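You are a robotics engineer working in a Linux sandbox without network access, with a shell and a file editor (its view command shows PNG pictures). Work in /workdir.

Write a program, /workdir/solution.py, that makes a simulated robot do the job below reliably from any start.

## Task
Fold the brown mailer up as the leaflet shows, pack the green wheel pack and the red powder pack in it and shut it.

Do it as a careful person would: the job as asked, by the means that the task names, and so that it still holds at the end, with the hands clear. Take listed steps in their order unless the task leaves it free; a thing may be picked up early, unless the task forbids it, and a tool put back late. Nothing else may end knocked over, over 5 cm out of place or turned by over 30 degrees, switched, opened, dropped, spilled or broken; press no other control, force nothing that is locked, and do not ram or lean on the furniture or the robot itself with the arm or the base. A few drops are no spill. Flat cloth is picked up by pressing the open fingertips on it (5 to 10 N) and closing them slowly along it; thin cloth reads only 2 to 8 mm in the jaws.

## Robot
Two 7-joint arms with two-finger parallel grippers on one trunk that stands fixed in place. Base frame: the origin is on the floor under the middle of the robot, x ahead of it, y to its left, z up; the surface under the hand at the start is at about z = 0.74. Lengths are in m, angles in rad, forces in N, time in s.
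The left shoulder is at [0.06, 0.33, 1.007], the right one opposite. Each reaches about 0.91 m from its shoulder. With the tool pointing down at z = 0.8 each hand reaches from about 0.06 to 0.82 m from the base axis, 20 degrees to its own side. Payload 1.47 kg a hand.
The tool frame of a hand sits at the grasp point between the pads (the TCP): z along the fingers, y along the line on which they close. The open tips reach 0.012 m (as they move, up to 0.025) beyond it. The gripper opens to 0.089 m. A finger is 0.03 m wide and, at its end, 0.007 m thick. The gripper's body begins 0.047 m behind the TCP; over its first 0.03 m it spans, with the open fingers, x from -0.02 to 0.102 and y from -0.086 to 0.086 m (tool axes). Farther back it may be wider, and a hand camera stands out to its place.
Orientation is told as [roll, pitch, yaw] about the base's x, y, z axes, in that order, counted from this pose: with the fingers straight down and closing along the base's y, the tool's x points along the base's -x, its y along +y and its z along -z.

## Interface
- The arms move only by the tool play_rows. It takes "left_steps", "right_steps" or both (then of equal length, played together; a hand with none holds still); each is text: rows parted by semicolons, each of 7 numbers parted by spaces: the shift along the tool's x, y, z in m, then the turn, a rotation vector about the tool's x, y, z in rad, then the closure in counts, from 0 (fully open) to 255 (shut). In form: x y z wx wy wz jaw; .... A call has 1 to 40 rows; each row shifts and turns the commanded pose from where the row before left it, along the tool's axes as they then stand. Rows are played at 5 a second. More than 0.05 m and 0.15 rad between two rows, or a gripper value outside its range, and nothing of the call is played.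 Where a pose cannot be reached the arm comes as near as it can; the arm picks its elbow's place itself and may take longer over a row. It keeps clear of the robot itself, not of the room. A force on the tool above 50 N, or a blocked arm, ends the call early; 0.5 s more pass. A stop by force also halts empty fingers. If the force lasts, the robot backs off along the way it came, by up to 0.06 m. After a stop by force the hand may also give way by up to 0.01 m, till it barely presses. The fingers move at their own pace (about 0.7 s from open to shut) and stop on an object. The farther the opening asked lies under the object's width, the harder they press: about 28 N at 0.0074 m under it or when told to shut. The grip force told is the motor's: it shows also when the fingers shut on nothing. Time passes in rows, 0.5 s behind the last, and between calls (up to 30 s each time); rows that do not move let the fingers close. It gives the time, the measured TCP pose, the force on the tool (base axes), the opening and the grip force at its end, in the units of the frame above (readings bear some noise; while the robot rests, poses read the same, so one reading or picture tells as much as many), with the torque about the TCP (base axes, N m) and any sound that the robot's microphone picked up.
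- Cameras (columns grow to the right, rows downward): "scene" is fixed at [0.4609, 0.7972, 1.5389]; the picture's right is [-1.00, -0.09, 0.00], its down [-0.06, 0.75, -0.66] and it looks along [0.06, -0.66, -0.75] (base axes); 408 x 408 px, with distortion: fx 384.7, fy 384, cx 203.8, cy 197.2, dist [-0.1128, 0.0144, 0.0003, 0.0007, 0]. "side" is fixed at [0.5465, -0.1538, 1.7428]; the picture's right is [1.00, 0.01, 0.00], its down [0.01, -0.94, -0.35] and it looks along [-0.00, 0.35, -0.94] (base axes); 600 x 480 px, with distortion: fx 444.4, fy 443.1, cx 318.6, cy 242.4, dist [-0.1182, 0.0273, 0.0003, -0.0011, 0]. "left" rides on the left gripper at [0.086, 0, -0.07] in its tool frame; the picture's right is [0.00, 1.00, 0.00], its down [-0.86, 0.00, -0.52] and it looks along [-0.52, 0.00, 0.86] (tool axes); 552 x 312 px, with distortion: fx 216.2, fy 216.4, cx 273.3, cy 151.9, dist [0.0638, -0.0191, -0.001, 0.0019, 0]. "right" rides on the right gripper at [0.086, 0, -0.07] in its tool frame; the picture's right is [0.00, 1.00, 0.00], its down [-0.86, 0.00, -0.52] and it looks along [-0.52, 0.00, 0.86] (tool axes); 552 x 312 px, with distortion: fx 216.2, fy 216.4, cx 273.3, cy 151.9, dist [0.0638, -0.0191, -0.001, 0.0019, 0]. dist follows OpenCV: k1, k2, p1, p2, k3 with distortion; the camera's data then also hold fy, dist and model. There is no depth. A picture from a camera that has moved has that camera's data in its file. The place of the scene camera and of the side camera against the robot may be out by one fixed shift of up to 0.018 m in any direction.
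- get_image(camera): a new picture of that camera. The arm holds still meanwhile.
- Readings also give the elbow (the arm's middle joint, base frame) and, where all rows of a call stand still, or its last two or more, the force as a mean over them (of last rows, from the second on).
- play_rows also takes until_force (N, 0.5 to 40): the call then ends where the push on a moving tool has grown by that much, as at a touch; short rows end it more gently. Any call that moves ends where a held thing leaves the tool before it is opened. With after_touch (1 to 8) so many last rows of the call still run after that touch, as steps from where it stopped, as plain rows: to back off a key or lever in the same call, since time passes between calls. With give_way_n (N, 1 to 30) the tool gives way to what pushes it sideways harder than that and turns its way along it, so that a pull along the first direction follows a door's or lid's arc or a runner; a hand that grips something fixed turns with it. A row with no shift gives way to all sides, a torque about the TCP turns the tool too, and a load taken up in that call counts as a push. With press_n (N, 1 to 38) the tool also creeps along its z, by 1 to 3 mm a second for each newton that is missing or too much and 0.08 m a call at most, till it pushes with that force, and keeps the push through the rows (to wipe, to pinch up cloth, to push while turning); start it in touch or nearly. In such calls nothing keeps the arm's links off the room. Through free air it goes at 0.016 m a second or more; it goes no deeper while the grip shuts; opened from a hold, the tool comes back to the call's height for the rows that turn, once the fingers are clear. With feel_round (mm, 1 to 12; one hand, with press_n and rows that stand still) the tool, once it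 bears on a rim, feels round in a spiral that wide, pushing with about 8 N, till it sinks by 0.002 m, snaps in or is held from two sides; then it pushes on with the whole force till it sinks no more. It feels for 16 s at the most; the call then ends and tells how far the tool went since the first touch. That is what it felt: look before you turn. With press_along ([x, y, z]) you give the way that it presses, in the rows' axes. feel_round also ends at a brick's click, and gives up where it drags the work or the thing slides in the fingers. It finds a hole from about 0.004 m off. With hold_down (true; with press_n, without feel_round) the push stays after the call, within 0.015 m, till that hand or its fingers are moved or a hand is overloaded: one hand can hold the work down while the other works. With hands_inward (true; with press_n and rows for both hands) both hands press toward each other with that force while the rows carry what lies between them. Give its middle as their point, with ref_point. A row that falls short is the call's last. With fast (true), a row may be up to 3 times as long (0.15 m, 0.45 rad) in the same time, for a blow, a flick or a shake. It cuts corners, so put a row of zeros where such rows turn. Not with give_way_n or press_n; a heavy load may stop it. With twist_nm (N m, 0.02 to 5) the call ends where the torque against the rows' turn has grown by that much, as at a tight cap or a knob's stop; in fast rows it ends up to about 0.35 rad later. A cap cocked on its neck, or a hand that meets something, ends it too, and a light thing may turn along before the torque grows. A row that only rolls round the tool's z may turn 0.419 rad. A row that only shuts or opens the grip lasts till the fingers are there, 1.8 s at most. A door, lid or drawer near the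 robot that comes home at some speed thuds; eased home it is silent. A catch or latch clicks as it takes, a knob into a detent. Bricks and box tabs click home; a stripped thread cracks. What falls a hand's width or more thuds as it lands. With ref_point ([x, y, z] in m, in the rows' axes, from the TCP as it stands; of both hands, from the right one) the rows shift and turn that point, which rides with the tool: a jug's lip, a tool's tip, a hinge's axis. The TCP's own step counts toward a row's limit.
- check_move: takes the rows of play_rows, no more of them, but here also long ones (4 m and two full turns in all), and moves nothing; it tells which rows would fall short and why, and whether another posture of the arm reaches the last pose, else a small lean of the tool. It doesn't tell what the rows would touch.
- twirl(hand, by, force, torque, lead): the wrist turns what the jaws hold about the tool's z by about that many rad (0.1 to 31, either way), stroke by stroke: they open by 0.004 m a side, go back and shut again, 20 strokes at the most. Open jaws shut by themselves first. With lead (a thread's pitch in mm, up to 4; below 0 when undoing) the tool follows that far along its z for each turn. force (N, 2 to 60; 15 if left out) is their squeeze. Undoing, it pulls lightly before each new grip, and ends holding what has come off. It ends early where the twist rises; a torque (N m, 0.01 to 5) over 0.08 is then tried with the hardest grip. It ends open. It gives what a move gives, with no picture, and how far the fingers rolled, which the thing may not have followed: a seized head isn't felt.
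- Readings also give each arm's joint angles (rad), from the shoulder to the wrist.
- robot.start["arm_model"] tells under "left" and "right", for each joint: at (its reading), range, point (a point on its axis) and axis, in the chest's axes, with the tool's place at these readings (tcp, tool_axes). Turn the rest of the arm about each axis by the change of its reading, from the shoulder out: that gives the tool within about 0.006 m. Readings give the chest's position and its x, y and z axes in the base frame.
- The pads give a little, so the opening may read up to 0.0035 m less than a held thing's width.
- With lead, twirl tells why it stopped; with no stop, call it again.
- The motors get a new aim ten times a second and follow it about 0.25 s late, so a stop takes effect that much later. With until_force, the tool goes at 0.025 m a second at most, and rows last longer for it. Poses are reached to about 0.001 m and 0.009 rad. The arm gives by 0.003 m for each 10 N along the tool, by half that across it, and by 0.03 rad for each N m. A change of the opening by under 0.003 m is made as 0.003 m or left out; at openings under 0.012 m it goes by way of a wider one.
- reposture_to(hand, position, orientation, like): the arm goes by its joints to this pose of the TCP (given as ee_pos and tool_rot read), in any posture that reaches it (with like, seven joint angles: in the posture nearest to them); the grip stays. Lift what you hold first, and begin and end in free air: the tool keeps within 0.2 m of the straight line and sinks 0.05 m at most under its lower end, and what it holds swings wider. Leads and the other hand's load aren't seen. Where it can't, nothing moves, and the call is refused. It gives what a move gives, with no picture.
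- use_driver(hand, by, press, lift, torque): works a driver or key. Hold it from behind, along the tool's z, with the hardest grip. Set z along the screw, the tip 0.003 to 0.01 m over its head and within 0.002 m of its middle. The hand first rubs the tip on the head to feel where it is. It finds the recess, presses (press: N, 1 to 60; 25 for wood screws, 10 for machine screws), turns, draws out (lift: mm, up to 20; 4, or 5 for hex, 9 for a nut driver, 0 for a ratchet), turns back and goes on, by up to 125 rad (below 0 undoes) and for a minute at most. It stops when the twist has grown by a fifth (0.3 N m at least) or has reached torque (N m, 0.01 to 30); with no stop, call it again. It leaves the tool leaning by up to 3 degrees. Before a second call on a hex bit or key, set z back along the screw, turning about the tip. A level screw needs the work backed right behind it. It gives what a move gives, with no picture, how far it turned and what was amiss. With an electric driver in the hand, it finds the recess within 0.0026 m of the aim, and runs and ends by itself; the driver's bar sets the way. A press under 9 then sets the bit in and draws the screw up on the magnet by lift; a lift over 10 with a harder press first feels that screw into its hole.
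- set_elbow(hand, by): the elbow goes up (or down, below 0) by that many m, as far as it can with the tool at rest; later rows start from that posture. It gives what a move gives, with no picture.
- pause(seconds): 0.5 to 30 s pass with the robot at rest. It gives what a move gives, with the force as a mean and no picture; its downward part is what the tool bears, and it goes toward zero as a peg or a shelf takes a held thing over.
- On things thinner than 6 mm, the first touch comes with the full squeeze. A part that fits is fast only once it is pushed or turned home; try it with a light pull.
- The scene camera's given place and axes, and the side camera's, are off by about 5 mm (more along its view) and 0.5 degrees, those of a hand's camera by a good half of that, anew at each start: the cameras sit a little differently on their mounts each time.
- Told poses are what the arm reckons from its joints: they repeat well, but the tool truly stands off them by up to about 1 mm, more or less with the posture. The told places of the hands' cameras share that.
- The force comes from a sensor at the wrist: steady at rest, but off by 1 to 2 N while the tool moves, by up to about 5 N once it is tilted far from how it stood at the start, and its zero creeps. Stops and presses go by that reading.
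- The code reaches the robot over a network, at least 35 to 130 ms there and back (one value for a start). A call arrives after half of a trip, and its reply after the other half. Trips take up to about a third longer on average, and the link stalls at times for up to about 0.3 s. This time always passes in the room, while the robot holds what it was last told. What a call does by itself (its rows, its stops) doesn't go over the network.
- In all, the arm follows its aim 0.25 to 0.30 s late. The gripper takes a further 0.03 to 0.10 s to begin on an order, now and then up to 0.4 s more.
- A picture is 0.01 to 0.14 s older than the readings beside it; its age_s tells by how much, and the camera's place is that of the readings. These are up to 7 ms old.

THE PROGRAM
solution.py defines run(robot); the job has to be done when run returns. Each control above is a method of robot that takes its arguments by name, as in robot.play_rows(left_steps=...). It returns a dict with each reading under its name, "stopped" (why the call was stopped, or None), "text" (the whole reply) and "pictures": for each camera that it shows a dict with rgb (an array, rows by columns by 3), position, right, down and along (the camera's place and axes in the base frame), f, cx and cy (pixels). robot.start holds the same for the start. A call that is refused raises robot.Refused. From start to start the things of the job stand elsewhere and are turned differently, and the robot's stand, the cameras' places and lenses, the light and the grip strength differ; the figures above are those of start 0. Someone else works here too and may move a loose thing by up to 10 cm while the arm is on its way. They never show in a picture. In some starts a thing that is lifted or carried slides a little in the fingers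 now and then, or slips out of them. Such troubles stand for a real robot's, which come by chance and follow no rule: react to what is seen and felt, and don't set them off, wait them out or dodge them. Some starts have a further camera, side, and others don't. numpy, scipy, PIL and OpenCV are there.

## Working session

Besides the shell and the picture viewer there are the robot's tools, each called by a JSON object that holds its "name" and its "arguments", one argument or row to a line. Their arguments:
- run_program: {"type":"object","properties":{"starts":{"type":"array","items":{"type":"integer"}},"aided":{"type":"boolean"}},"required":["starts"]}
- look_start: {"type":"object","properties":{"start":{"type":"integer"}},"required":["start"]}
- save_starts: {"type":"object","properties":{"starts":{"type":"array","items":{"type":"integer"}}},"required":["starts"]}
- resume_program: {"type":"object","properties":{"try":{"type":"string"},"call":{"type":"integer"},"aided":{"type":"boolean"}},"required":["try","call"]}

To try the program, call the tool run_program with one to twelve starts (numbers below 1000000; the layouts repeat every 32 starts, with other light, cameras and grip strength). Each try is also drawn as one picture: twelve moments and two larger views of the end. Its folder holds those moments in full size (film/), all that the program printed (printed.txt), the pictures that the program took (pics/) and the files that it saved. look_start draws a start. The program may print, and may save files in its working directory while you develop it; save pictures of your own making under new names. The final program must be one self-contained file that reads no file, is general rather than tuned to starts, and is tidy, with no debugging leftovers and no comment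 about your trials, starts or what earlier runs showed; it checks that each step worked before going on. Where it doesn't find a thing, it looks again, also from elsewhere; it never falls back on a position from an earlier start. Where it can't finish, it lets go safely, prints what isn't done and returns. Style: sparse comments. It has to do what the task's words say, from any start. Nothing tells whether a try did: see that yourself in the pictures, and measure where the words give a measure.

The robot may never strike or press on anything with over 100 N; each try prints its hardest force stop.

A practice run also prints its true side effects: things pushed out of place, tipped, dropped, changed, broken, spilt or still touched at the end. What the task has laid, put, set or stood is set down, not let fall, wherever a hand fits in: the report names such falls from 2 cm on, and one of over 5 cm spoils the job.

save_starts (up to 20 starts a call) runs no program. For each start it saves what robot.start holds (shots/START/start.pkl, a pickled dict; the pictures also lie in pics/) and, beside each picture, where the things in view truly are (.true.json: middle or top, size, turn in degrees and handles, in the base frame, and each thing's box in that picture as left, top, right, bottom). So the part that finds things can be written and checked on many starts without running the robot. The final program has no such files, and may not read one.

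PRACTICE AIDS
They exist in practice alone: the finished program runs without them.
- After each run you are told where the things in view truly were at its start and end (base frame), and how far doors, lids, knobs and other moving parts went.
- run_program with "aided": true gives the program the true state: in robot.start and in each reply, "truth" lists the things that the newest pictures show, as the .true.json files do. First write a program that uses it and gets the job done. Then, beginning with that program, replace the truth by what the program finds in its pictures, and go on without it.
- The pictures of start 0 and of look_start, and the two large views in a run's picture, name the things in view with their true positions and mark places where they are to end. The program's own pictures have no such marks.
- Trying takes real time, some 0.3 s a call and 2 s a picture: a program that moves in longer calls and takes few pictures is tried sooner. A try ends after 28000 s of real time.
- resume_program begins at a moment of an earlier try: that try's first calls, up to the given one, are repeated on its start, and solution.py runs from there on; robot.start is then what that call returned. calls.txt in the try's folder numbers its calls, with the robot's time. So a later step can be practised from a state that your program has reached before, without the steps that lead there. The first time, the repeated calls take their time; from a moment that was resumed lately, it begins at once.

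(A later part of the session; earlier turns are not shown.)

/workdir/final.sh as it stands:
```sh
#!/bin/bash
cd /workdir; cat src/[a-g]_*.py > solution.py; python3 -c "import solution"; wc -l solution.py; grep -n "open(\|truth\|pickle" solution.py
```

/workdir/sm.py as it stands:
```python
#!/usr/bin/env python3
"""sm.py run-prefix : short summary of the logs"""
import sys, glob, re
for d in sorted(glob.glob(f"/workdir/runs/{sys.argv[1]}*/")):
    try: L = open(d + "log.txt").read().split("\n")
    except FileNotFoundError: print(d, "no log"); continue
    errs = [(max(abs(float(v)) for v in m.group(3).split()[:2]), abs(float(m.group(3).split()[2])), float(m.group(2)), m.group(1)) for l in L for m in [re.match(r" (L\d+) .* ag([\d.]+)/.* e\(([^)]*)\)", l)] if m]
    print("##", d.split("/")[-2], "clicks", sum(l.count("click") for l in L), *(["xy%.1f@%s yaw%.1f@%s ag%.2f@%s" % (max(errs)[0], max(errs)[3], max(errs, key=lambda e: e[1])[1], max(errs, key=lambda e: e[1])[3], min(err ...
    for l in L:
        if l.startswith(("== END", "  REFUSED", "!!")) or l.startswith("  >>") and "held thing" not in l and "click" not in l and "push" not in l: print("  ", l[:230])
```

{"name": "run_program", "arguments": {
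  "starts": [18,50,82,74,75,76],
  "aided": true
}}

```text
start 18: the program ran to its end; ended at 820 s after 364 calls; force stops 0; side effects: none; picture: runs/084_start18/film.png
truly, at the start (base frame, m): brown mailer middle [0.581, 0.054, 0.741], turned -88.0 degrees; green wheel pack middle [0.692, 0.29, 0.75], turned 37.0 degrees; brown mailer inside top [0.585, 0.054, 0.743], turned -88.0 degrees; red powder pack middle [0.63, -0.276, 0.749], turned -20.0 degrees; brown mailer left inner wall middle [0.576, 0.238, 0.741], turned to 0.0 degrees (shut 90.0, open 0.0); brown mailer left wall top middle [0.577, 0.204, 0.741], turned to 0.0 degrees (shut 90.0, open 0.0); brown mailer left outer wall middle [0.578, 0.169, 0.741], turned to -0.0 degrees (shut 90.0, open 0.0); brown mailer left front ear middle [0.494, 0.156, 0.741], turned to -0.0 degrees (shut 90.0, open 0.0); brown mailer left back ear middle [0.663, 0.16, 0.741], turned to 0.0 degrees (shut 90.0, open 0.0); brown mailer left lid wing middle [0.748, 0.154, 0.741], turned to 0.0 degrees (shut 90.0, open 0.0); brown mailer front wall middle [0.496, 0.052, 0.741], turned to 0.0 degrees (shut 90.0, open 0.0); brown mailer back wall middle [0.667, 0.056, 0.741], turned to -0.0 degrees (shut 90.0, open 0.0); brown mailer lid middle [0.751, 0.059, 0.741], turned to -0.0 degrees (shut 90.0, open 0.0)
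truly, at the end (base frame, m): brown mailer middle [0.573, 0.001, 0.741], turned -90.0 degrees; green wheel pack middle [0.575, 0.034, 0.753], turned 4.0 degrees; brown mailer inside top [0.577, 0.001, 0.743], turned -90.0 degrees; red powder pack middle [0.573, -0.035, 0.752], turned 177.0 degrees; brown mailer right wall top middle [0.573, -0.079, 0.805], turned to 82.9 degrees (shut 90.0, open 0.0); brown mailer left wall top middle [0.573, 0.082, 0.805], turned to 87.5 degrees (shut 90.0, open 0.0); brown mailer right lid wing middle [0.574, -0.07, 0.78], turned to 91.9 degrees (shut 90.0, open 0.0); brown mailer right outer wall middle [0.573, -0.082, 0.773], turned to 89.6 degrees (shut 90.0, open 0.0); brown mailer left lid wing middle [0.575, 0.073, 0.78], turned to 91.4 degrees (shut 90.0, open 0.0); brown mailer right inner wall middle [0.573, -0.075, 0.774], turned to 96.4 degrees (shut 90.0, open 0.0); brown mailer right front ear middle [0.542, -0.079, 0.772], turned to 89.5 degrees (shut 90.0, open 0.0); brown mailer left outer wall middle [0.573, 0.085, 0.773], turned to 89.6 degrees (shut 90.0, open 0.0); brown mailer left front ear middle [0.543, 0.082, 0.772], turned to 89.5 degrees (shut 90.0, open 0.0); brown mailer left inner wall middle [0.573, 0.078, 0.774], turned to 91.8 degrees (shut 90.0, open 0.0); brown mailer right back ear middle [0.602, -0.079, 0.771], turned to 89.5 degrees (shut 90.0, open 0.0); brown mailer left back ear middle [0.603, 0.081, 0.771], turned to 89.5 degrees (shut 90.0, open 0.0)
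truly, parts that move: brown mailer left inner wall turns from 90 (shut) to 0 (open) degrees: 0 at the start, 0 to 104.3 on the way, 91.8 at the end; brown mailer left wall top turns from 90 (shut) to 0 (open) degrees: 0 at the start, -0.5 to 87.7 on the way, 87.5 at the end; brown mailer left outer wall turns from 90 (shut) to 0 (open) degrees: -0 at the start, -0 to 90.4 on the way, 89.6 at the end; brown mailer left front ear turns from 90 (shut) to 0 (open) degrees: -0 at the start, -3.3 to 143.4 on the way, 89.5 at the end; brown mailer left back ear turns from 90 (shut) to 0 (open) degrees: 0 at the start, -1.6 to 141.2 on the way, 89.5 at the end; brown mailer left lid wing turns from 90 (shut) to 0 (open) degrees: 0 at the start, 0 to 154.1 on the way, 91.4 at the end; brown mailer front wall turns from 90 (shut) to 0 (open) degrees: 0 at the start, -1.6 to 130.5 on the way, 89.7 at the end; brown mailer back wall turns from 90 (shut) to 0 (open) degrees: -0 at the start, -0 to 90.9 on the way, 90.6 at the end

start 50: the program ran to its end; ended at 832 s after 358 calls; force stops 0; side effects: none; picture: runs/084_start50/film.png
truly, at the start (base frame, m): brown mailer middle [0.581, 0.054, 0.741], turned -88.0 degrees; green wheel pack middle [0.692, 0.29, 0.75], turned 37.0 degrees; brown mailer inside top [0.585, 0.054, 0.743], turned -88.0 degrees; red powder pack middle [0.63, -0.276, 0.749], turned -20.0 degrees; brown mailer left front ear middle [0.494, 0.156, 0.741], turned to -0.0 degrees (shut 90.0, open 0.0); brown mailer left inner wall middle [0.576, 0.238, 0.741], turned to 0.0 degrees (shut 90.0, open 0.0); brown mailer left wall top middle [0.577, 0.204, 0.741], turned to 0.0 degrees (shut 90.0, open 0.0); brown mailer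 left outer wall middle [0.578, 0.169, 0.741], turned to -0.0 degrees (shut 90.0, open 0.0); brown mailer front wall middle [0.496, 0.052, 0.741], turned to 0.0 degrees (shut 90.0, open 0.0); brown mailer left back ear middle [0.663, 0.16, 0.741], turned to 0.0 degrees (shut 90.0, open 0.0)
truly, at the end (base frame, m): brown mailer middle [0.575, 0.002, 0.741], turned -91.0 degrees; green wheel pack middle [0.576, 0.035, 0.753], turned 3.0 degrees; brown mailer inside top [0.579, 0.002, 0.743], turned -91.0 degrees; red powder pack middle [0.578, -0.034, 0.752], turned -5.0 degrees; brown mailer right wall top middle [0.574, -0.078, 0.805], turned to 84.3 degrees (shut 90.0, open 0.0); brown mailer left wall top middle [0.577, 0.082, 0.805], turned to 84.1 degrees (shut 90.0, open 0.0); brown mailer right lid wing middle [0.576, -0.069, 0.78], turned to 92.3 degrees (shut 90.0, open 0.0); brown mailer right outer wall middle [0.574, -0.081, 0.773], turned to 89.6 degrees (shut 90.0, open 0.0); brown mailer right inner wall middle [0.574, -0.074, 0.774], turned to 95.0 degrees (shut 90.0, open 0.0); brown mailer right front ear middle [0.544, -0.077, 0.772], turned to 89.5 degrees (shut 90.0, open 0.0); brown mailer left lid wing middle [0.578, 0.073, 0.78], turned to 93.6 degrees (shut 90.0, open 0.0); brown mailer left outer wall middle [0.577, 0.086, 0.773], turned to 89.6 degrees (shut 90.0, open 0.0); brown mailer left inner wall middle [0.576, 0.079, 0.774], turned to 95.2 degrees (shut 90.0, open 0.0); brown mailer left front ear middle [0.546, 0.083, 0.772], turned to 89.5 degrees (shut 90.0, open 0.0); brown mailer right back ear middle [0.604, -0.078, 0.771], turned to 89.5 degrees (shut 90.0, open 0.0); brown mailer left back ear middle [0.607, 0.082, 0.771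], turned to 89.5 degrees (shut 90.0, open 0.0)
truly, parts that move: brown mailer left front ear turns from 90 (shut) to 0 (open) degrees: -0 at the start, -3.5 to 140.8 on the way, 89.5 at the end; brown mailer left inner wall turns from 90 (shut) to 0 (open) degrees: 0 at the start, 0 to 109.2 on the way, 95.2 at the end; brown mailer left wall top turns from 90 (shut) to 0 (open) degrees: 0 at the start, -0.5 to 84.1 on the way, 84.1 at the end; brown mailer left outer wall turns from 90 (shut) to 0 (open) degrees: -0 at the start, -0 to 90.4 on the way, 89.6 at the end; brown mailer front wall turns from 90 (shut) to 0 (open) degrees: 0 at the start, -1.6 to 129.8 on the way, 90 at the end; brown mailer left back ear turns from 90 (shut) to 0 (open) degrees: 0 at the start, -1.6 to 143 on the way, 89.5 at the end; brown mailer right wall top turns from 90 (shut) to 0 (open) degrees: 0 at the start, 0 to 84.3 on the way, 84.3 at the end; brown mailer right inner wall turns from 90 (shut) to 0 (open) degrees: 0 at the start, 0 to 109 on the way, 95 at the end

start 82: the program ran to its end; ended at 831 s after 357 calls; force stops 0; side effects: none; picture: runs/084_start82/film.png
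truly, at the start (base frame, m): brown mailer middle [0.581, 0.054, 0.741], turned -88.0 degrees; green wheel pack middle [0.692, 0.29, 0.75], turned 37.0 degrees; brown mailer inside top [0.585, 0.054, 0.743], turned -88.0 degrees; red powder pack middle [0.63, -0.276, 0.749], turned -20.0 degrees; brown mailer right front ear middle [0.5, -0.052, 0.741], turned to -0.0 degrees (shut 90.0, open 0.0); brown mailer right inner wall middle [0.586, -0.13, 0.741], turned to 0.0 degrees (shut 90.0, open 0.0); brown mailer left front ear middle [0.494, 0.156, 0.741], turned to -0.0 degrees (shut 90.0, open 0.0); brown mailer right wall top middle [0.585, -0.096, 0.741], turned to 0.0 degrees (shut 90.0, open 0.0); brown mailer right outer wall middle [0.584, -0.061, 0.741], turned to -0.0 degrees (shut 90.0, open 0.0); brown mailer left wall top middle [0.577, 0.204, 0.741], turned to 0.0 degrees (shut 90.0, open 0.0); brown mailer left outer wall middle [0.578, 0.169, 0.741], turned to -0.0 degrees (shut 90.0, open 0.0); brown mailer front wall middle [0.496, 0.052, 0.741], turned to 0.0 degrees (shut 90.0, open 0.0); brown mailer left inner wall middle [0.576, 0.238, 0.741], turned to 0.0 degrees (shut 90.0, open 0.0); brown mailer right back ear middle [0.668, -0.047, 0.741], turned to 0.0 degrees (shut 90.0, open 0.0); brown mailer left back ear middle [0.663, 0.16, 0.741], turned to 0.0 degrees (shut 90.0, open 0.0); brown mailer back wall middle [0.667, 0.056, 0.741], turned to -0.0 degrees (shut 90.0, open 0.0)
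truly, at the end (base frame, m): brown mailer middle [0.572, 0.001, 0.741], turned -90.0 degrees; green wheel pack middle [0.573, 0.035, 0.753], turned 5.0 degrees; brown mailer inside top [0.576, 0.001, 0.743], turned -90.0 degrees; red powder pack middle [0.573, -0.035, 0.752], turned -3.0 degrees; brown mailer right wall top middle [0.572, -0.08, 0.805], turned to 83.5 degrees (shut 90.0, open 0.0); brown mailer left wall top middle [0.572, 0.081, 0.805], turned to 85.5 degrees (shut 90.0, open 0.0); brown mailer right lid wing middle [0.574, -0.07, 0.78], turned to 92.3 degrees (shut 90.0, open 0.0); brown mailer right outer wall middle [0.572, -0.083, 0.773], turned to 89.6 degrees (shut 90.0, open 0.0); brown mailer left lid wing middle [0.574, 0.072, 0.78], turned to 91.9 degrees (shut 90.0, open 0.0); brown mailer right inner wall middle [0.572, -0.076, 0.774], turned to 95.8 degrees (shut 90.0, open 0.0); brown mailer right front ear middle [0.542, -0.079, 0.772], turned to 89.5 degrees (shut 90.0, open 0.0); brown mailer left outer wall middle [0.572, 0.084, 0.773], turned to 89.6 degrees (shut 90.0, open 0.0); brown mailer left inner wall middle [0.572, 0.077, 0.774], turned to 93.9 degrees (shut 90.0, open 0.0); brown mailer left front ear middle [0.542, 0.081, 0.772], turned to 89.5 degrees (shut 90.0, open 0.0); brown mailer right back ear middle [0.602, -0.08, 0.771], turned to 89.5 degrees (shut 90.0, open 0.0); brown mailer left back ear middle [0.602, 0.081, 0.771], turned to 89.5 degrees (shut 90.0, open 0.0)
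truly, parts that move: brown mailer right front ear turns from 90 (shut) to 0 (open) degrees: -0 at the start, -0 to 143.2 on the way, 89.5 at the end; brown mailer right inner wall turns from 90 (shut) to 0 (open) degrees: 0 at the start, 0 to 109.4 on the way, 95.8 at the end; brown mailer left front ear turns from 90 (shut) to 0 (open) degrees: -0 at the start, -3.1 to 144.3 on the way, 89.5 at the end; brown mailer right wall top turns from 90 (shut) to 0 (open) degrees: 0 at the start, 0 to 83.5 on the way, 83.5 at the end; brown mailer right outer wall turns from 90 (shut) to 0 (open) degrees: -0 at the start, -0 to 90.4 on the way, 89.6 at the end; brown mailer left wall top turns from 90 (shut) to 0 (open) degrees: 0 at the start, -0.6 to 85.5 on the way, 85.5 at the end; brown mailer left outer wall turns from 90 (shut) to 0 (open) degrees: -0 at the start, -0 to 90.4 on the way, 89.6 at the end; brown mailer front wall turns from 90 (shut) to 0 (open) degrees: 0 at the start, -1.6 to 130 on the way, 90 at the end

start 74: the program ran to its end; ended at 801 s after 352 calls; force stops 0; side effects: none; picture: runs/084_start74/film.png
truly, at the start (base frame, m): brown mailer middle [0.477, 0.003, 0.741], turned -64.0 degrees; green wheel pack middle [0.59, 0.267, 0.75], turned -136.0 degrees; brown mailer inside top [0.481, 0.005, 0.743], turned -64.0 degrees; red powder pack middle [0.553, -0.345, 0.749], turned 46.0 degrees; brown mailer right inner wall middle [0.557, -0.163, 0.741], turned to 0.0 degrees (shut 90.0, open 0.0); brown mailer right wall top middle [0.542, -0.132, 0.741], turned to 0.0 degrees (shut 90.0, open 0.0); brown mailer left wall top middle [0.412, 0.138, 0.741], turned to 0.0 degrees (shut 90.0, open 0.0); brown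 mailer left inner wall middle [0.398, 0.169, 0.741], turned to 0.0 degrees (shut 90.0, open 0.0); brown mailer left outer wall middle [0.427, 0.107, 0.741], turned to -0.0 degrees (shut 90.0, open 0.0); brown mailer right outer wall middle [0.527, -0.101, 0.741], turned to -0.0 degrees (shut 90.0, open 0.0); brown mailer left back ear middle [0.508, 0.133, 0.741], turned to 0.0 degrees (shut 90.0, open 0.0); brown mailer right front ear middle [0.446, -0.127, 0.741], turned to -0.0 degrees (shut 90.0, open 0.0); brown mailer left front ear middle [0.357, 0.06, 0.741], turned to -0.0 degrees (shut 90.0, open 0.0); brown mailer right back ear middle [0.598, -0.054, 0.741], turned to 0.0 degrees (shut 90.0, open 0.0); brown mailer left lid wing middle [0.589, 0.162, 0.741], turned to 0.0 degrees (shut 90.0, open 0.0); brown mailer back wall middle [0.554, 0.04, 0.741], turned to -0.0 degrees (shut 90.0, open 0.0)
truly, at the end (base frame, m): brown mailer middle [0.577, -0.001, 0.741], turned -91.0 degrees; green wheel pack middle [0.579, 0.03, 0.753], turned 3.0 degrees; brown mailer inside top [0.581, -0.001, 0.743], turned -91.0 degrees; red powder pack middle [0.576, -0.038, 0.752], turned -5.0 degrees; brown mailer right wall top middle [0.575, -0.081, 0.805], turned to 82.1 degrees (shut 90.0, open 0.0); brown mailer left wall top middle [0.578, 0.079, 0.805], turned to 80.6 degrees (shut 90.0, open 0.0); brown mailer right lid wing middle [0.577, -0.072, 0.78], turned to 94.0 degrees (shut 90.0, open 0.0); brown mailer right outer wall middle [0.575, -0.085, 0.773], turned to 89.6 degrees (shut 90.0, open 0.0); brown mailer left lid wing middle [0.58, 0.07, 0.78], turned to 92.6 degrees (shut 90.0, open 0.0); brown mailer right inner wall middle [0.575, -0.078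, 0.774], turned to 97.2 degrees (shut 90.0, open 0.0); brown mailer right front ear middle [0.545, -0.081, 0.772], turned to 89.5 degrees (shut 90.0, open 0.0); brown mailer left outer wall middle [0.579, 0.082, 0.773], turned to 89.6 degrees (shut 90.0, open 0.0); brown mailer left inner wall middle [0.578, 0.075, 0.775], turned to 98.6 degrees (shut 90.0, open 0.0); brown mailer left front ear middle [0.548, 0.079, 0.772], turned to 89.5 degrees (shut 90.0, open 0.0); brown mailer right back ear middle [0.605, -0.082, 0.771], turned to 89.5 degrees (shut 90.0, open 0.0); brown mailer left back ear middle [0.608, 0.078, 0.771], turned to 89.5 degrees (shut 90.0, open 0.0)
truly, parts that move: brown mailer right inner wall turns from 90 (shut) to 0 (open) degrees: 0 at the start, 0 to 109.2 on the way, 97.2 at the end; brown mailer right wall top turns from 90 (shut) to 0 (open) degrees: 0 at the start, 0 to 82.1 on the way, 82.1 at the end; brown mailer left wall top turns from 90 (shut) to 0 (open) degrees: 0 at the start, -0.5 to 80.6 on the way, 80.6 at the end; brown mailer left inner wall turns from 90 (shut) to 0 (open) degrees: 0 at the start, 0 to 104.4 on the way, 98.6 at the end; brown mailer left outer wall turns from 90 (shut) to 0 (open) degrees: -0 at the start, -0 to 90.4 on the way, 89.6 at the end; brown mailer right outer wall turns from 90 (shut) to 0 (open) degrees: -0 at the start, -0 to 90.4 on the way, 89.6 at the end; brown mailer left back ear turns from 90 (shut) to 0 (open) degrees: 0 at the start, -1.6 to 141.1 on the way, 89.5 at the end; brown mailer right front ear turns from 90 (shut) to 0 (open) degrees: -0 at the start, -0 to 143.5 on the way, 89.5 at the end

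start 75: the program ran to its end; ended at 835 s after 376 calls; force stops 0; side effects: none; picture: runs/084_start75/film.png
truly, at the start (base frame, m): brown mailer middle [0.594, -0.046, 0.741], turned 66.0 degrees; green wheel pack middle [0.636, 0.304, 0.75], turned 19.0 degrees; brown mailer inside top [0.59, -0.044, 0.743], turned 66.0 degrees; red powder pack middle [0.639, -0.349, 0.749], turned -76.0 degrees; brown mailer left inner wall middle [0.52, -0.215, 0.741], turned to 0.0 degrees (shut 90.0, open 0.0); brown mailer left wall top middle [0.534, -0.183, 0.741], turned to 0.0 degrees (shut 90.0, open 0.0); brown mailer left back ear middle [0.475, -0.107, 0.741], turned to 0.0 degrees (shut 90.0, open 0.0); brown mailer left lid wing middle [0.4, -0.065, 0.741], turned to 0.0 degrees (shut 90.0, open 0.0); brown mailer left outer wall middle [0.547, -0.151, 0.741], turned to -0.0 degrees (shut 90.0, open 0.0); brown mailer left front ear middle [0.629, -0.175, 0.741], turned to -0.0 degrees (shut 90.0, open 0.0); brown mailer back wall middle [0.515, -0.012, 0.741], turned to -0.0 degrees (shut 90.0, open 0.0); brown mailer lid middle [0.438, 0.022, 0.741], turned to -0.0 degrees (shut 90.0, open 0.0); brown mailer tuck flap middle [0.365, 0.054, 0.741], turned to -0.0 degrees (shut 90.0, open 0.0); brown mailer front wall middle [0.672, -0.08, 0.741], turned to 0.0 degrees (shut 90.0, open 0.0)
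truly, at the end (base frame, m): brown mailer middle [0.575, 0.003, 0.741], turned -90.0 degrees; green wheel pack middle [0.578, 0.033, 0.753], turned 4.0 degrees; brown mailer inside top [0.579, 0.003, 0.743], turned -90.0 degrees; red powder pack middle [0.577, -0.036, 0.752], turned -3.0 degrees; brown mailer right wall top middle [0.575, -0.077, 0.805], turned to 82.7 degrees (shut 90.0, open 0.0); brown mailer left wall top middle [0.575, 0.083, 0.805], turned to 85.1 degrees (shut 90.0, open 0.0); brown mailer right lid wing middle [0.577, -0.068, 0.779], turned to 92.2 degrees (shut 90.0, open 0.0); brown mailer left lid wing middle [0.577, 0.073, 0.779], turned to 94.0 degrees (shut 90.0, open 0.0); brown mailer right outer wall middle [0.575, -0.081, 0.773], turned to 89.6 degrees (shut 90.0, open 0.0); brown mailer right inner wall middle [0.575, -0.074, 0.774], turned to 96.6 degrees (shut 90.0, open 0.0); brown mailer right front ear middle [0.545, -0.077, 0.772], turned to 89.5 degrees (shut 90.0, open 0.0); brown mailer left outer wall middle [0.575, 0.086, 0.773], turned to 89.6 degrees (shut 90.0, open 0.0); brown mailer left inner wall middle [0.575, 0.079, 0.774], turned to 94.2 degrees (shut 90.0, open 0.0); brown mailer left front ear middle [0.545, 0.083, 0.772], turned to 89.5 degrees (shut 90.0, open 0.0); brown mailer right back ear middle [0.605, -0.077, 0.771], turned to 89.5 degrees (shut 90.0, open 0.0); brown mailer left back ear middle [0.605, 0.083, 0.771], turned to 89.5 degrees (shut 90.0, open 0.0)
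truly, parts that move: brown mailer left inner wall turns from 90 (shut) to 0 (open) degrees: 0 at the start, 0 to 103.8 on the way, 94.2 at the end; brown mailer left wall top turns from 90 (shut) to 0 (open) degrees: 0 at the start, -0.5 to 85.1 on the way, 85.1 at the end; brown mailer left back ear turns from 90 (shut) to 0 (open) degrees: 0 at the start, -1.6 to 144.5 on the way, 89.5 at the end; brown mailer left lid wing turns from 90 (shut) to 0 (open) degrees: 0 at the start, 0 to 157.7 on the way, 94 at the end; brown mailer left outer wall turns from 90 (shut) to 0 (open) degrees: -0 at the start, -0 to 90.4 on the way, 89.6 at the end; brown mailer left front ear turns from 90 (shut) to 0 (open) degrees: -0 at the start, -0 to 143 on the way, 89.5 at the end; brown mailer back wall turns from 90 (shut) to 0 (open) degrees: -0 at the start, -0 to 90.9 on the way, 90.6 at the end; brown mailer lid turns from 90 (shut) to 0 (open) degrees: -0 at the start, -3.3 to 91.5 on the way, 91.5 at the end

start 76: the program ran to its end; ended at 853 s after 375 calls; force stops 0; side effects: none; picture: runs/084_start76/film.png
truly, at the start (base frame, m): brown mailer middle [0.592, -0.053, 0.741], turned 175.0 degrees; green wheel pack middle [0.582, 0.219, 0.75], turned -75.0 degrees; brown mailer inside top [0.592, -0.057, 0.743], turned 175.0 degrees; red powder pack middle [0.578, -0.408, 0.749], turned 90.0 degrees; brown mailer tuck flap middle [0.573, -0.302, 0.741], turned to -0.0 degrees (shut 90.0, open 0.0); brown mailer lid middle [0.579, -0.222, 0.741], turned to -0.0 degrees (shut 90.0, open 0.0); brown mailer right lid wing middle [0.484, -0.215, 0.741], turned to 0.0 degrees (shut 90.0, open 0.0); brown mailer left lid wing middle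 [0.674, -0.23, 0.741], turned to 0.0 degrees (shut 90.0, open 0.0); brown mailer back wall middle [0.586, -0.139, 0.741], turned to -0.0 degrees (shut 90.0, open 0.0); brown mailer right front ear middle [0.496, 0.039, 0.741], turned to -0.0 degrees (shut 90.0, open 0.0); brown mailer front wall middle [0.599, 0.032, 0.741], turned to 0.0 degrees (shut 90.0, open 0.0); brown mailer right back ear middle [0.482, -0.129, 0.741], turned to 0.0 degrees (shut 90.0, open 0.0); brown mailer left back ear middle [0.689, -0.145, 0.741], turned to 0.0 degrees (shut 90.0, open 0.0); brown mailer left front ear middle [0.703, 0.022, 0.741], turned to -0.0 degrees (shut 90.0, open 0.0); brown mailer right outer wall middle [0.478, -0.044, 0.741], turned to -0.0 degrees (shut 90.0, open 0.0); brown mailer right wall top middle [0.443, -0.041, 0.741], turned to 0.0 degrees (shut 90.0, open 0.0)
truly, at the end (base frame, m): brown mailer middle [0.577, -0.002, 0.741], turned -91.0 degrees; green wheel pack middle [0.583, 0.031, 0.753], turned 3.0 degrees; brown mailer inside top [0.581, -0.002, 0.743], turned -91.0 degrees; brown mailer right wall top middle [0.576, -0.082, 0.805], turned to 82.7 degrees (shut 90.0, open 0.0); brown mailer left wall top middle [0.578, 0.079, 0.805], turned to 86.9 degrees (shut 90.0, open 0.0); brown mailer right lid wing middle [0.577, -0.072, 0.78], turned to 93.5 degrees (shut 90.0, open 0.0); brown mailer right outer wall middle [0.576, -0.085, 0.773], turned to 89.6 degrees (shut 90.0, open 0.0); brown mailer right inner wall middle [0.576, -0.078, 0.774], turned to 96.6 degrees (shut 90.0, open 0.0); brown mailer left lid wing middle [0.579, 0.069, 0.78], turned to 94.2 degrees (shut 90.0, open 0.0); brown mailer right front ear middle [0.546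, -0.081, 0.772], turned to 89.5 degrees (shut 90.0, open 0.0); brown mailer left outer wall middle [0.578, 0.082, 0.773], turned to 89.6 degrees (shut 90.0, open 0.0); brown mailer left inner wall middle [0.578, 0.075, 0.774], turned to 92.4 degrees (shut 90.0, open 0.0); brown mailer left front ear middle [0.548, 0.079, 0.772], turned to 89.5 degrees (shut 90.0, open 0.0); brown mailer right back ear middle [0.606, -0.082, 0.771], turned to 89.5 degrees (shut 90.0, open 0.0); brown mailer left back ear middle [0.608, 0.078, 0.771], turned to 89.5 degrees (shut 90.0, open 0.0); brown mailer lid middle [0.578, -0.002, 0.803], turned to 90.7 degrees (shut 90.0, open 0.0)
truly, parts that move: brown mailer tuck flap turns from 90 (shut) to 0 (open) degrees: -0 at the start, -0 to 126 on the way, 88.9 at the end; brown mailer lid turns from 90 (shut) to 0 (open) degrees: -0 at the start, -4.2 to 90.8 on the way, 90.7 at the end; brown mailer right lid wing turns from 90 (shut) to 0 (open) degrees: 0 at the start, -0.7 to 157.3 on the way, 93.5 at the end; brown mailer left lid wing turns from 90 (shut) to 0 (open) degrees: 0 at the start, 0 to 158.1 on the way, 94.2 at the end; brown mailer back wall turns from 90 (shut) to 0 (open) degrees: -0 at the start, -0 to 90.7 on the way, 90.6 at the end; brown mailer right front ear turns from 90 (shut) to 0 (open) degrees: -0 at the start, -0.1 to 142.9 on the way, 89.5 at the end; brown mailer front wall turns from 90 (shut) to 0 (open) degrees: 0 at the start, 0 to 133.9 on the way, 89.7 at the end; brown mailer right back ear turns from 90 (shut) to 0 (open) degrees: 0 at the start, -1.6 to 145.2 on the way, 89.5 at the end
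```

```bash
cd /workdir; ./sm.py 084 | cut -c1-200; for s in 18 82 75; do sed -n '/== 1 /,/== 2 /p' runs/084_start$s/log.txt | tail -n +10| cut -c1-190; done
```

```text
## 084_start18 clicks 4 xy2.0@L10 yaw0.6@L10 ag0.82@L9
   == END c364 t820 done | e(0.1 -0.6 0.0) lfe90 lbe90 lw91 lo90 lt88 li92 rfe90 rbe90 rw92 ro90 rt83 ri96 g[-32.7   2.7  13. ] y94 r[36.3  0.6 12. ] y-93
## 084_start50 clicks 4 xy2.4@L15 yaw0.7@L15 ag0.78@L19
   == END c358 t832 done | e(-0.8 0.2 0.0) lfe90 lbe90 lw94 lo90 lt84 li95 rfe90 rbe90 rw92 ro90 rt84 ri95 g[-32.2  -0.1  13. ] y94 r[36.8  3.1 12. ] y86
## 084_start74 clicks 4 xy1.1@L22 yaw0.7@L34 ag0.80@L15
   == END c352 t801 done | e(-0.3 0.2 -0.1) lfe90 lbe90 lw93 lo90 lt81 li99 rfe90 rbe90 rw94 ro90 rt82 ri97 g[-31.    1.1  13. ] y94 r[37.  -0.3 12. ] y86
## 084_start75 clicks 4 xy3.2@L8 yaw0.6@L43 ag0.81@L44
   == END c376 t835 done | e(1.5 0.8 -0.1) lfe90 lbe90 lw94 lo90 lt85 li94 rfe90 rbe90 rw92 ro90 rt83 ri97 g[-31.5   2.1  13. ] y94 r[37.5  1.3 12. ] y87
## 084_start76 clicks 4 xy3.7@L6 yaw0.6@L36 ag0.82@L1
   == END c375 t853 done | e(-0.2 1.3 -0.2) lfe90 lbe90 lw94 lo90 lt87 li92 rfe90 rbe90 rw94 ro90 rt83 ri97 g[-32.5   4.1  13. ] y94 r[36.5  3.3 12. ] y-91
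## 084_start82 clicks 4 xy2.4@L25 yaw0.5@L10 ag0.82@L16
   == END c357 t831 done | e(0.8 -0.7 0.1) lfe90 lbe90 lw92 lo90 lt86 li94 rfe90 rbe90 rw92 ro90 rt84 ri96 g[-35.1   1.8  13. ] y95 r[34.9  1.7 12. ] y87
 L5 c57 t94 r ag0.97/110 at(482 1 -90) e(-0.9 -0.1 0.1) | 
   . c58 t96 swing r[ 40.  -99.7 110.5] F[ 0.7  0.6 -0.2] E-299 J40/137
   . c59 t99 n2 l[ 3.8 15.2  7.5] F[ 1.5 -2.6 22. ] r[  42.9 -102.    -2.8] F[ 2.2  1.5 -1.8] w50.4 E-150 J-4/137 | e(-0.9 -0.1 0.1) 
   . c60 t107 n37 l[ 3.6 16.8  7.4] F[ 0.4 -0.7 22.3] r[57.8  4.2 54.5] F[1.4 0.3 0.9] w50.7 E-167 J3/123 | e(-1.7 -2.0 -1.0) F130
   . c62 t130 n8 l[ 3.6 16.9  7.4] F[ 0.2 -0.5 22.3] r[ 58.5 -63.2 107.2] F[ 0.9  1.3 -0.7] w50.4 E-240 J30/122 | e(-1.7 -2.0 -1.0) F77
   . c63 t133 n2 l[133.1 -22.2 176. ] F[ 0.6 -0.1 -0.4] r[ 57.7 -63.4 107.1] F[ 0.9  0.8 -0.8] w50.4 E-240 J30/122 | e(-1.5 -1.6 -1.0) F77
   . c64 t134 n2 l[132.  -21.7 175.8] F[ 0.2  0.2 -0.1] r[130.2 -19.9 190.7] F[-0.   0.1 -0.1] E-286 J59/106 | e(-1.5 -1.6 -1.0) F77
   . c65 t136 n3 l[151.1  -1.7 136.1] F[ 0.4 -0.3  0. ] r[151.2   0.1 144.4] F[ 0.2 -0.4  0.2] E-317 J46/79 | e(-1.5 -1.6 -1.0) F77
   . c68 t138 n3 l[131.5 -20.9 197.3] F[ 0.4 -0.1 -0.1] r[130.5 -19.8 202.1] F[0.3 0.1 0. ] E-289 J59/107 | e(-1.5 -1.6 -1.0) F77
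   . c71 t139 n3 l[130.2 -20.4 186.7] F[ 0.3 -0.3  0.1] r[129.9 -19.7 190.1] F[0.2 0.  0.2] E-289 J59/107 | e(-1.5 -1.6 -1.0) F77
 L6 c71 t139 lrlr ag0.97/606 at(483 0 -89) e(-0.0 -0.3 0.3) | F80/77
 L7 c71 t139 lrlr ag0.97/604 at(483 0 -89) e(-0.0 -0.3 0.3) | F80/77
== 2 raise the back wall c71 t139 g[-285.4  215.2   10. ] y126 r[279.1 141.    9. ] y69
 L5 c57 t102 r ag0.99/109 at(481 1 -90) e(-0.2 -0.6 0.1) | 
   . c58 t104 swing r[  40.6 -100.   111.2] F[-0.2  0.1  0.3] E-300 J41/137
   . c59 t108 n2 l[ 4.1 15.6  7.4] F[ 0.7 -1.3 21.3] r[  43.3 -102.1   -3. ] F[-0.3  0.7  0.2] w49.9 E-149 J-4/135 | e(-0.2 -0.6 0.1) 
   . c60 t116 n37 l[ 3.3 17.5  7.3] F[ 0.3  0.9 21.5] r[57.1  4.5 54.3] F[-0.7 -1.   3.1] w49.9 E-168 J2/121 | e(-1.4 -3.2 -1.4) F130
   . c62 t139 n8 l[ 3.3 17.6  7.3] F[-0.   1.1 21.3] r[ 58.  -63.9 106.4] F[-0.1  0.3 -0.2] w49.9 E-237 J30/120 | e(-1.4 -3.1 -1.4) F77
   . c63 t142 n2 l[132.9 -23.1 175.5] F[ 0.5  0.  -0.3] r[ 58.  -63.4 106.6] F[-0.1  0.5  0.2] w49.9 E-236 J30/121 | e(-0.9 -2.5 -1.4) F77
   . c64 t144 n2 l[132.4 -23.2 175.5] F[ 0.9  0.3 -0.2] r[129.6 -19.6 190.7] F[-0.3 -0.1  0.4] E-285 J59/105 | e(-0.9 -2.5 -1.4) F77
   . c65 t145 n3 l[151.4  -2.3 136. ] F[ 0.3  0.2 -0.3] r[150.9  -0.1 144.7] F[-0.1  0.4  0. ] E-317 J46/79 | e(-0.9 -2.5 -1.4) F77
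   . c68 t147 n3 l[131.5 -21.  196.7] F[ 0.6  0.1 -0.3] r[130.7 -19.5 202.4] F[0.  0.1 0.1] E-286 J59/106 | e(-0.9 -2.5 -1.4) F77
   . c71 t149 n3 l[130.1 -20.9 187.1] F[0.6 0.2 0.1] r[129.9 -19.5 190.5] F[-0.1  0.1 -0.1] E-286 J59/106 | e(-0.9 -2.5 -1.4) F77
 L6 c71 t149 lrlr ag0.98/590 at(482 -0 -88) e(0.1 -0.9 0.2) | F85/77
 L7 c71 t149 lrlr ag0.98/590 at(482 -0 -88) e(0.1 -0.9 0.2) | F80/77
== 2 raise the back wall c71 t149 g[-283.3  218.9   10. ] y125 r[280.4 138.6   9. ] y68
 L7 c70 t114 r ag0.97/141 at(481 -1 -90) e(1.2 0.4 -0.2) | 
   . c71 t115 swing r[  40.  -100.1  111.2] F[-0.2 -0.3 -0.2] E-301 J41/138
   . c72 t117 n2 l[ 5.1 15.9  7.3] F[ 2.1 -1.2 20.9] r[ 44.2 -98.6   7.6] F[0.  0.  0.4] w50.0 E-253 J22/147 | e(1.2 0.4 -0.2) 
   . c73 t118 n1 l[ 5.1 15.9  7.3] F[ 2.2 -1.5 21.7] r[ 43.8 -98.7  -0.3] F[-0.2 -0.5  0.7] w50.0 E-250 J21/147 | e(1.2 0.4 -0.2) 
   . c74 t120 n5 l[ 5.1 16.   7.3] F[ 2.5 -1.3 21.6] r[ 44.3 -92.2   1.6] F[ 0.3 -4.8  0.4] w50.8 E-248 J23/146 | e(1.2 0.4 -0.2) 
   . c75 t124 n18 l[ 4.6 17.3  7.3] F[ 1.1  0.4 22. ] r[ 41.7 -88.8  22.5] F[ 2.3 -4.5 -1.6] w51.2 E-258 J-17/123 | e(0.4 -1.6 -1.4) F12
   . c76 t126 n9 l[ 4.6 18.2  7.3] F[ 0.6  1.5 21.9] r[ 42.6 -83.9  37. ] F[ 0.4 -3.  -3. ] w50.8 E-192 J-11/78 | e(-0.2 -2.8 -2.1) F24
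 L8 c77 t126 r ag1.00/78 at(487 -4 -88) e(3.2 2.3 0.3) | F24/24
   . c78 t132 n25 l[ 7.6 13.4  7.3] F[ 0.3  2.  21.4] r[56.7  5.9 55.4] F[-1.7 -1.6  1.6] w50.4 E-124 J11/81 | e(3.1 1.3 -0.9) F134
   . c80 t155 n8 l[ 7.6 13.4  7.3] F[ 0.7  1.5 21. ] r[ 57.2 -61.6 107.7] F[ 0.2 -0.  -0.1] w50.0 E-164 J39/94 | e(3.2 1.3 -0.9) F80
   . c81 t158 n2 l[131.4 -22.5 176. ] F[ 0.6  0.3 -0.4] r[ 56.7 -61.5 107.3] F[-0.4  0.1 -0.3] w50.0 E-164 J39/94 | e(3.1 1.6 -0.9) F80
   . c82 t159 n2 l[131.4 -22.5 176.2] F[ 0.8 -0.2  0.1] r[128.7 -19.5 190.6] F[0.  0.1 0. ] E-210 J65/89 | e(3.1 1.6 -0.9) F80
   . c83 t161 n3 l[151.3  -1.6 136. ] F[ 1.8 -0.4  0.3] r[149.9   1.3 145.6] F[ 0.   0.1 -0.2] E-268 J54/70 | e(3.1 1.6 -0.9) F80
   . c86 t163 n3 l[131.8 -21.1 193.8] F[0.8 0.  0. ] r[130.8 -19.6 202.1] F[-0.  -0.1 -0.6] E-344 J58/114 | e(3.1 1.6 -0.9) F80
   . c89 t164 n3 l[130.9 -20.7 185.3] F[0.7 0.2 0. ] r[129.4 -19.4 190.6] F[ 0.2  0.1 -0.2] E-342 J58/114 | e(3.1 1.6 -0.9) F80
 L9 c89 t164 lrlr ag0.97/843 at(485 -2 -87) e(1.4 0.2 -0.1) | F80/80
 L10 c89 t164 lrlr ag0.97/843 at(485 -2 -87) e(1.4 0.2 -0.1) | F80/80
== 2 raise the back wall c89 t164 g[-297.6  167.6   10. ] y106 r[354.6 134.3   9. ] y11
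```

```bash
cd /workdir && ls && cp -r src src_084 && ./final.sh && wc solution.py && python -c "import ast;ast.parse(open('solution.py').read())" && head -40 solution.py
```

```text
ak.py
b.sh
camlib.py
cl.py
coll.py
dr.py
ears.py
ed.py
el.py
exp
final.sh
geo.py
kin.py
last.sh
leaf.py
lg.sh
lib0.py
lt.py
mk.sh
model.py
mont.py
off.py
pics
poses.pkl
rect.py
rl.py
runs
shots
sm.py
solution.py
src
src_078
src_079
src_080
start0
steps.py
steps_050.py
summ.py
t1.py
t10.py
t11.py
t12.py
t13.py
t14.py
t15.py
t16.py
t17.py
t18.py
t19.py
t2.py
t20.py
t21.py
t22.py
t23.py
t24.py
t3.py
t30.py
t31.py
t32.py
t33.py
t34.py
t35.py
t4.py
t5.py
t6.py
t7.py
t8.py
t9.py
tab.py
v
vc.py
vd.py
ve.py
vt.py
x.sh
1525 solution.py
```

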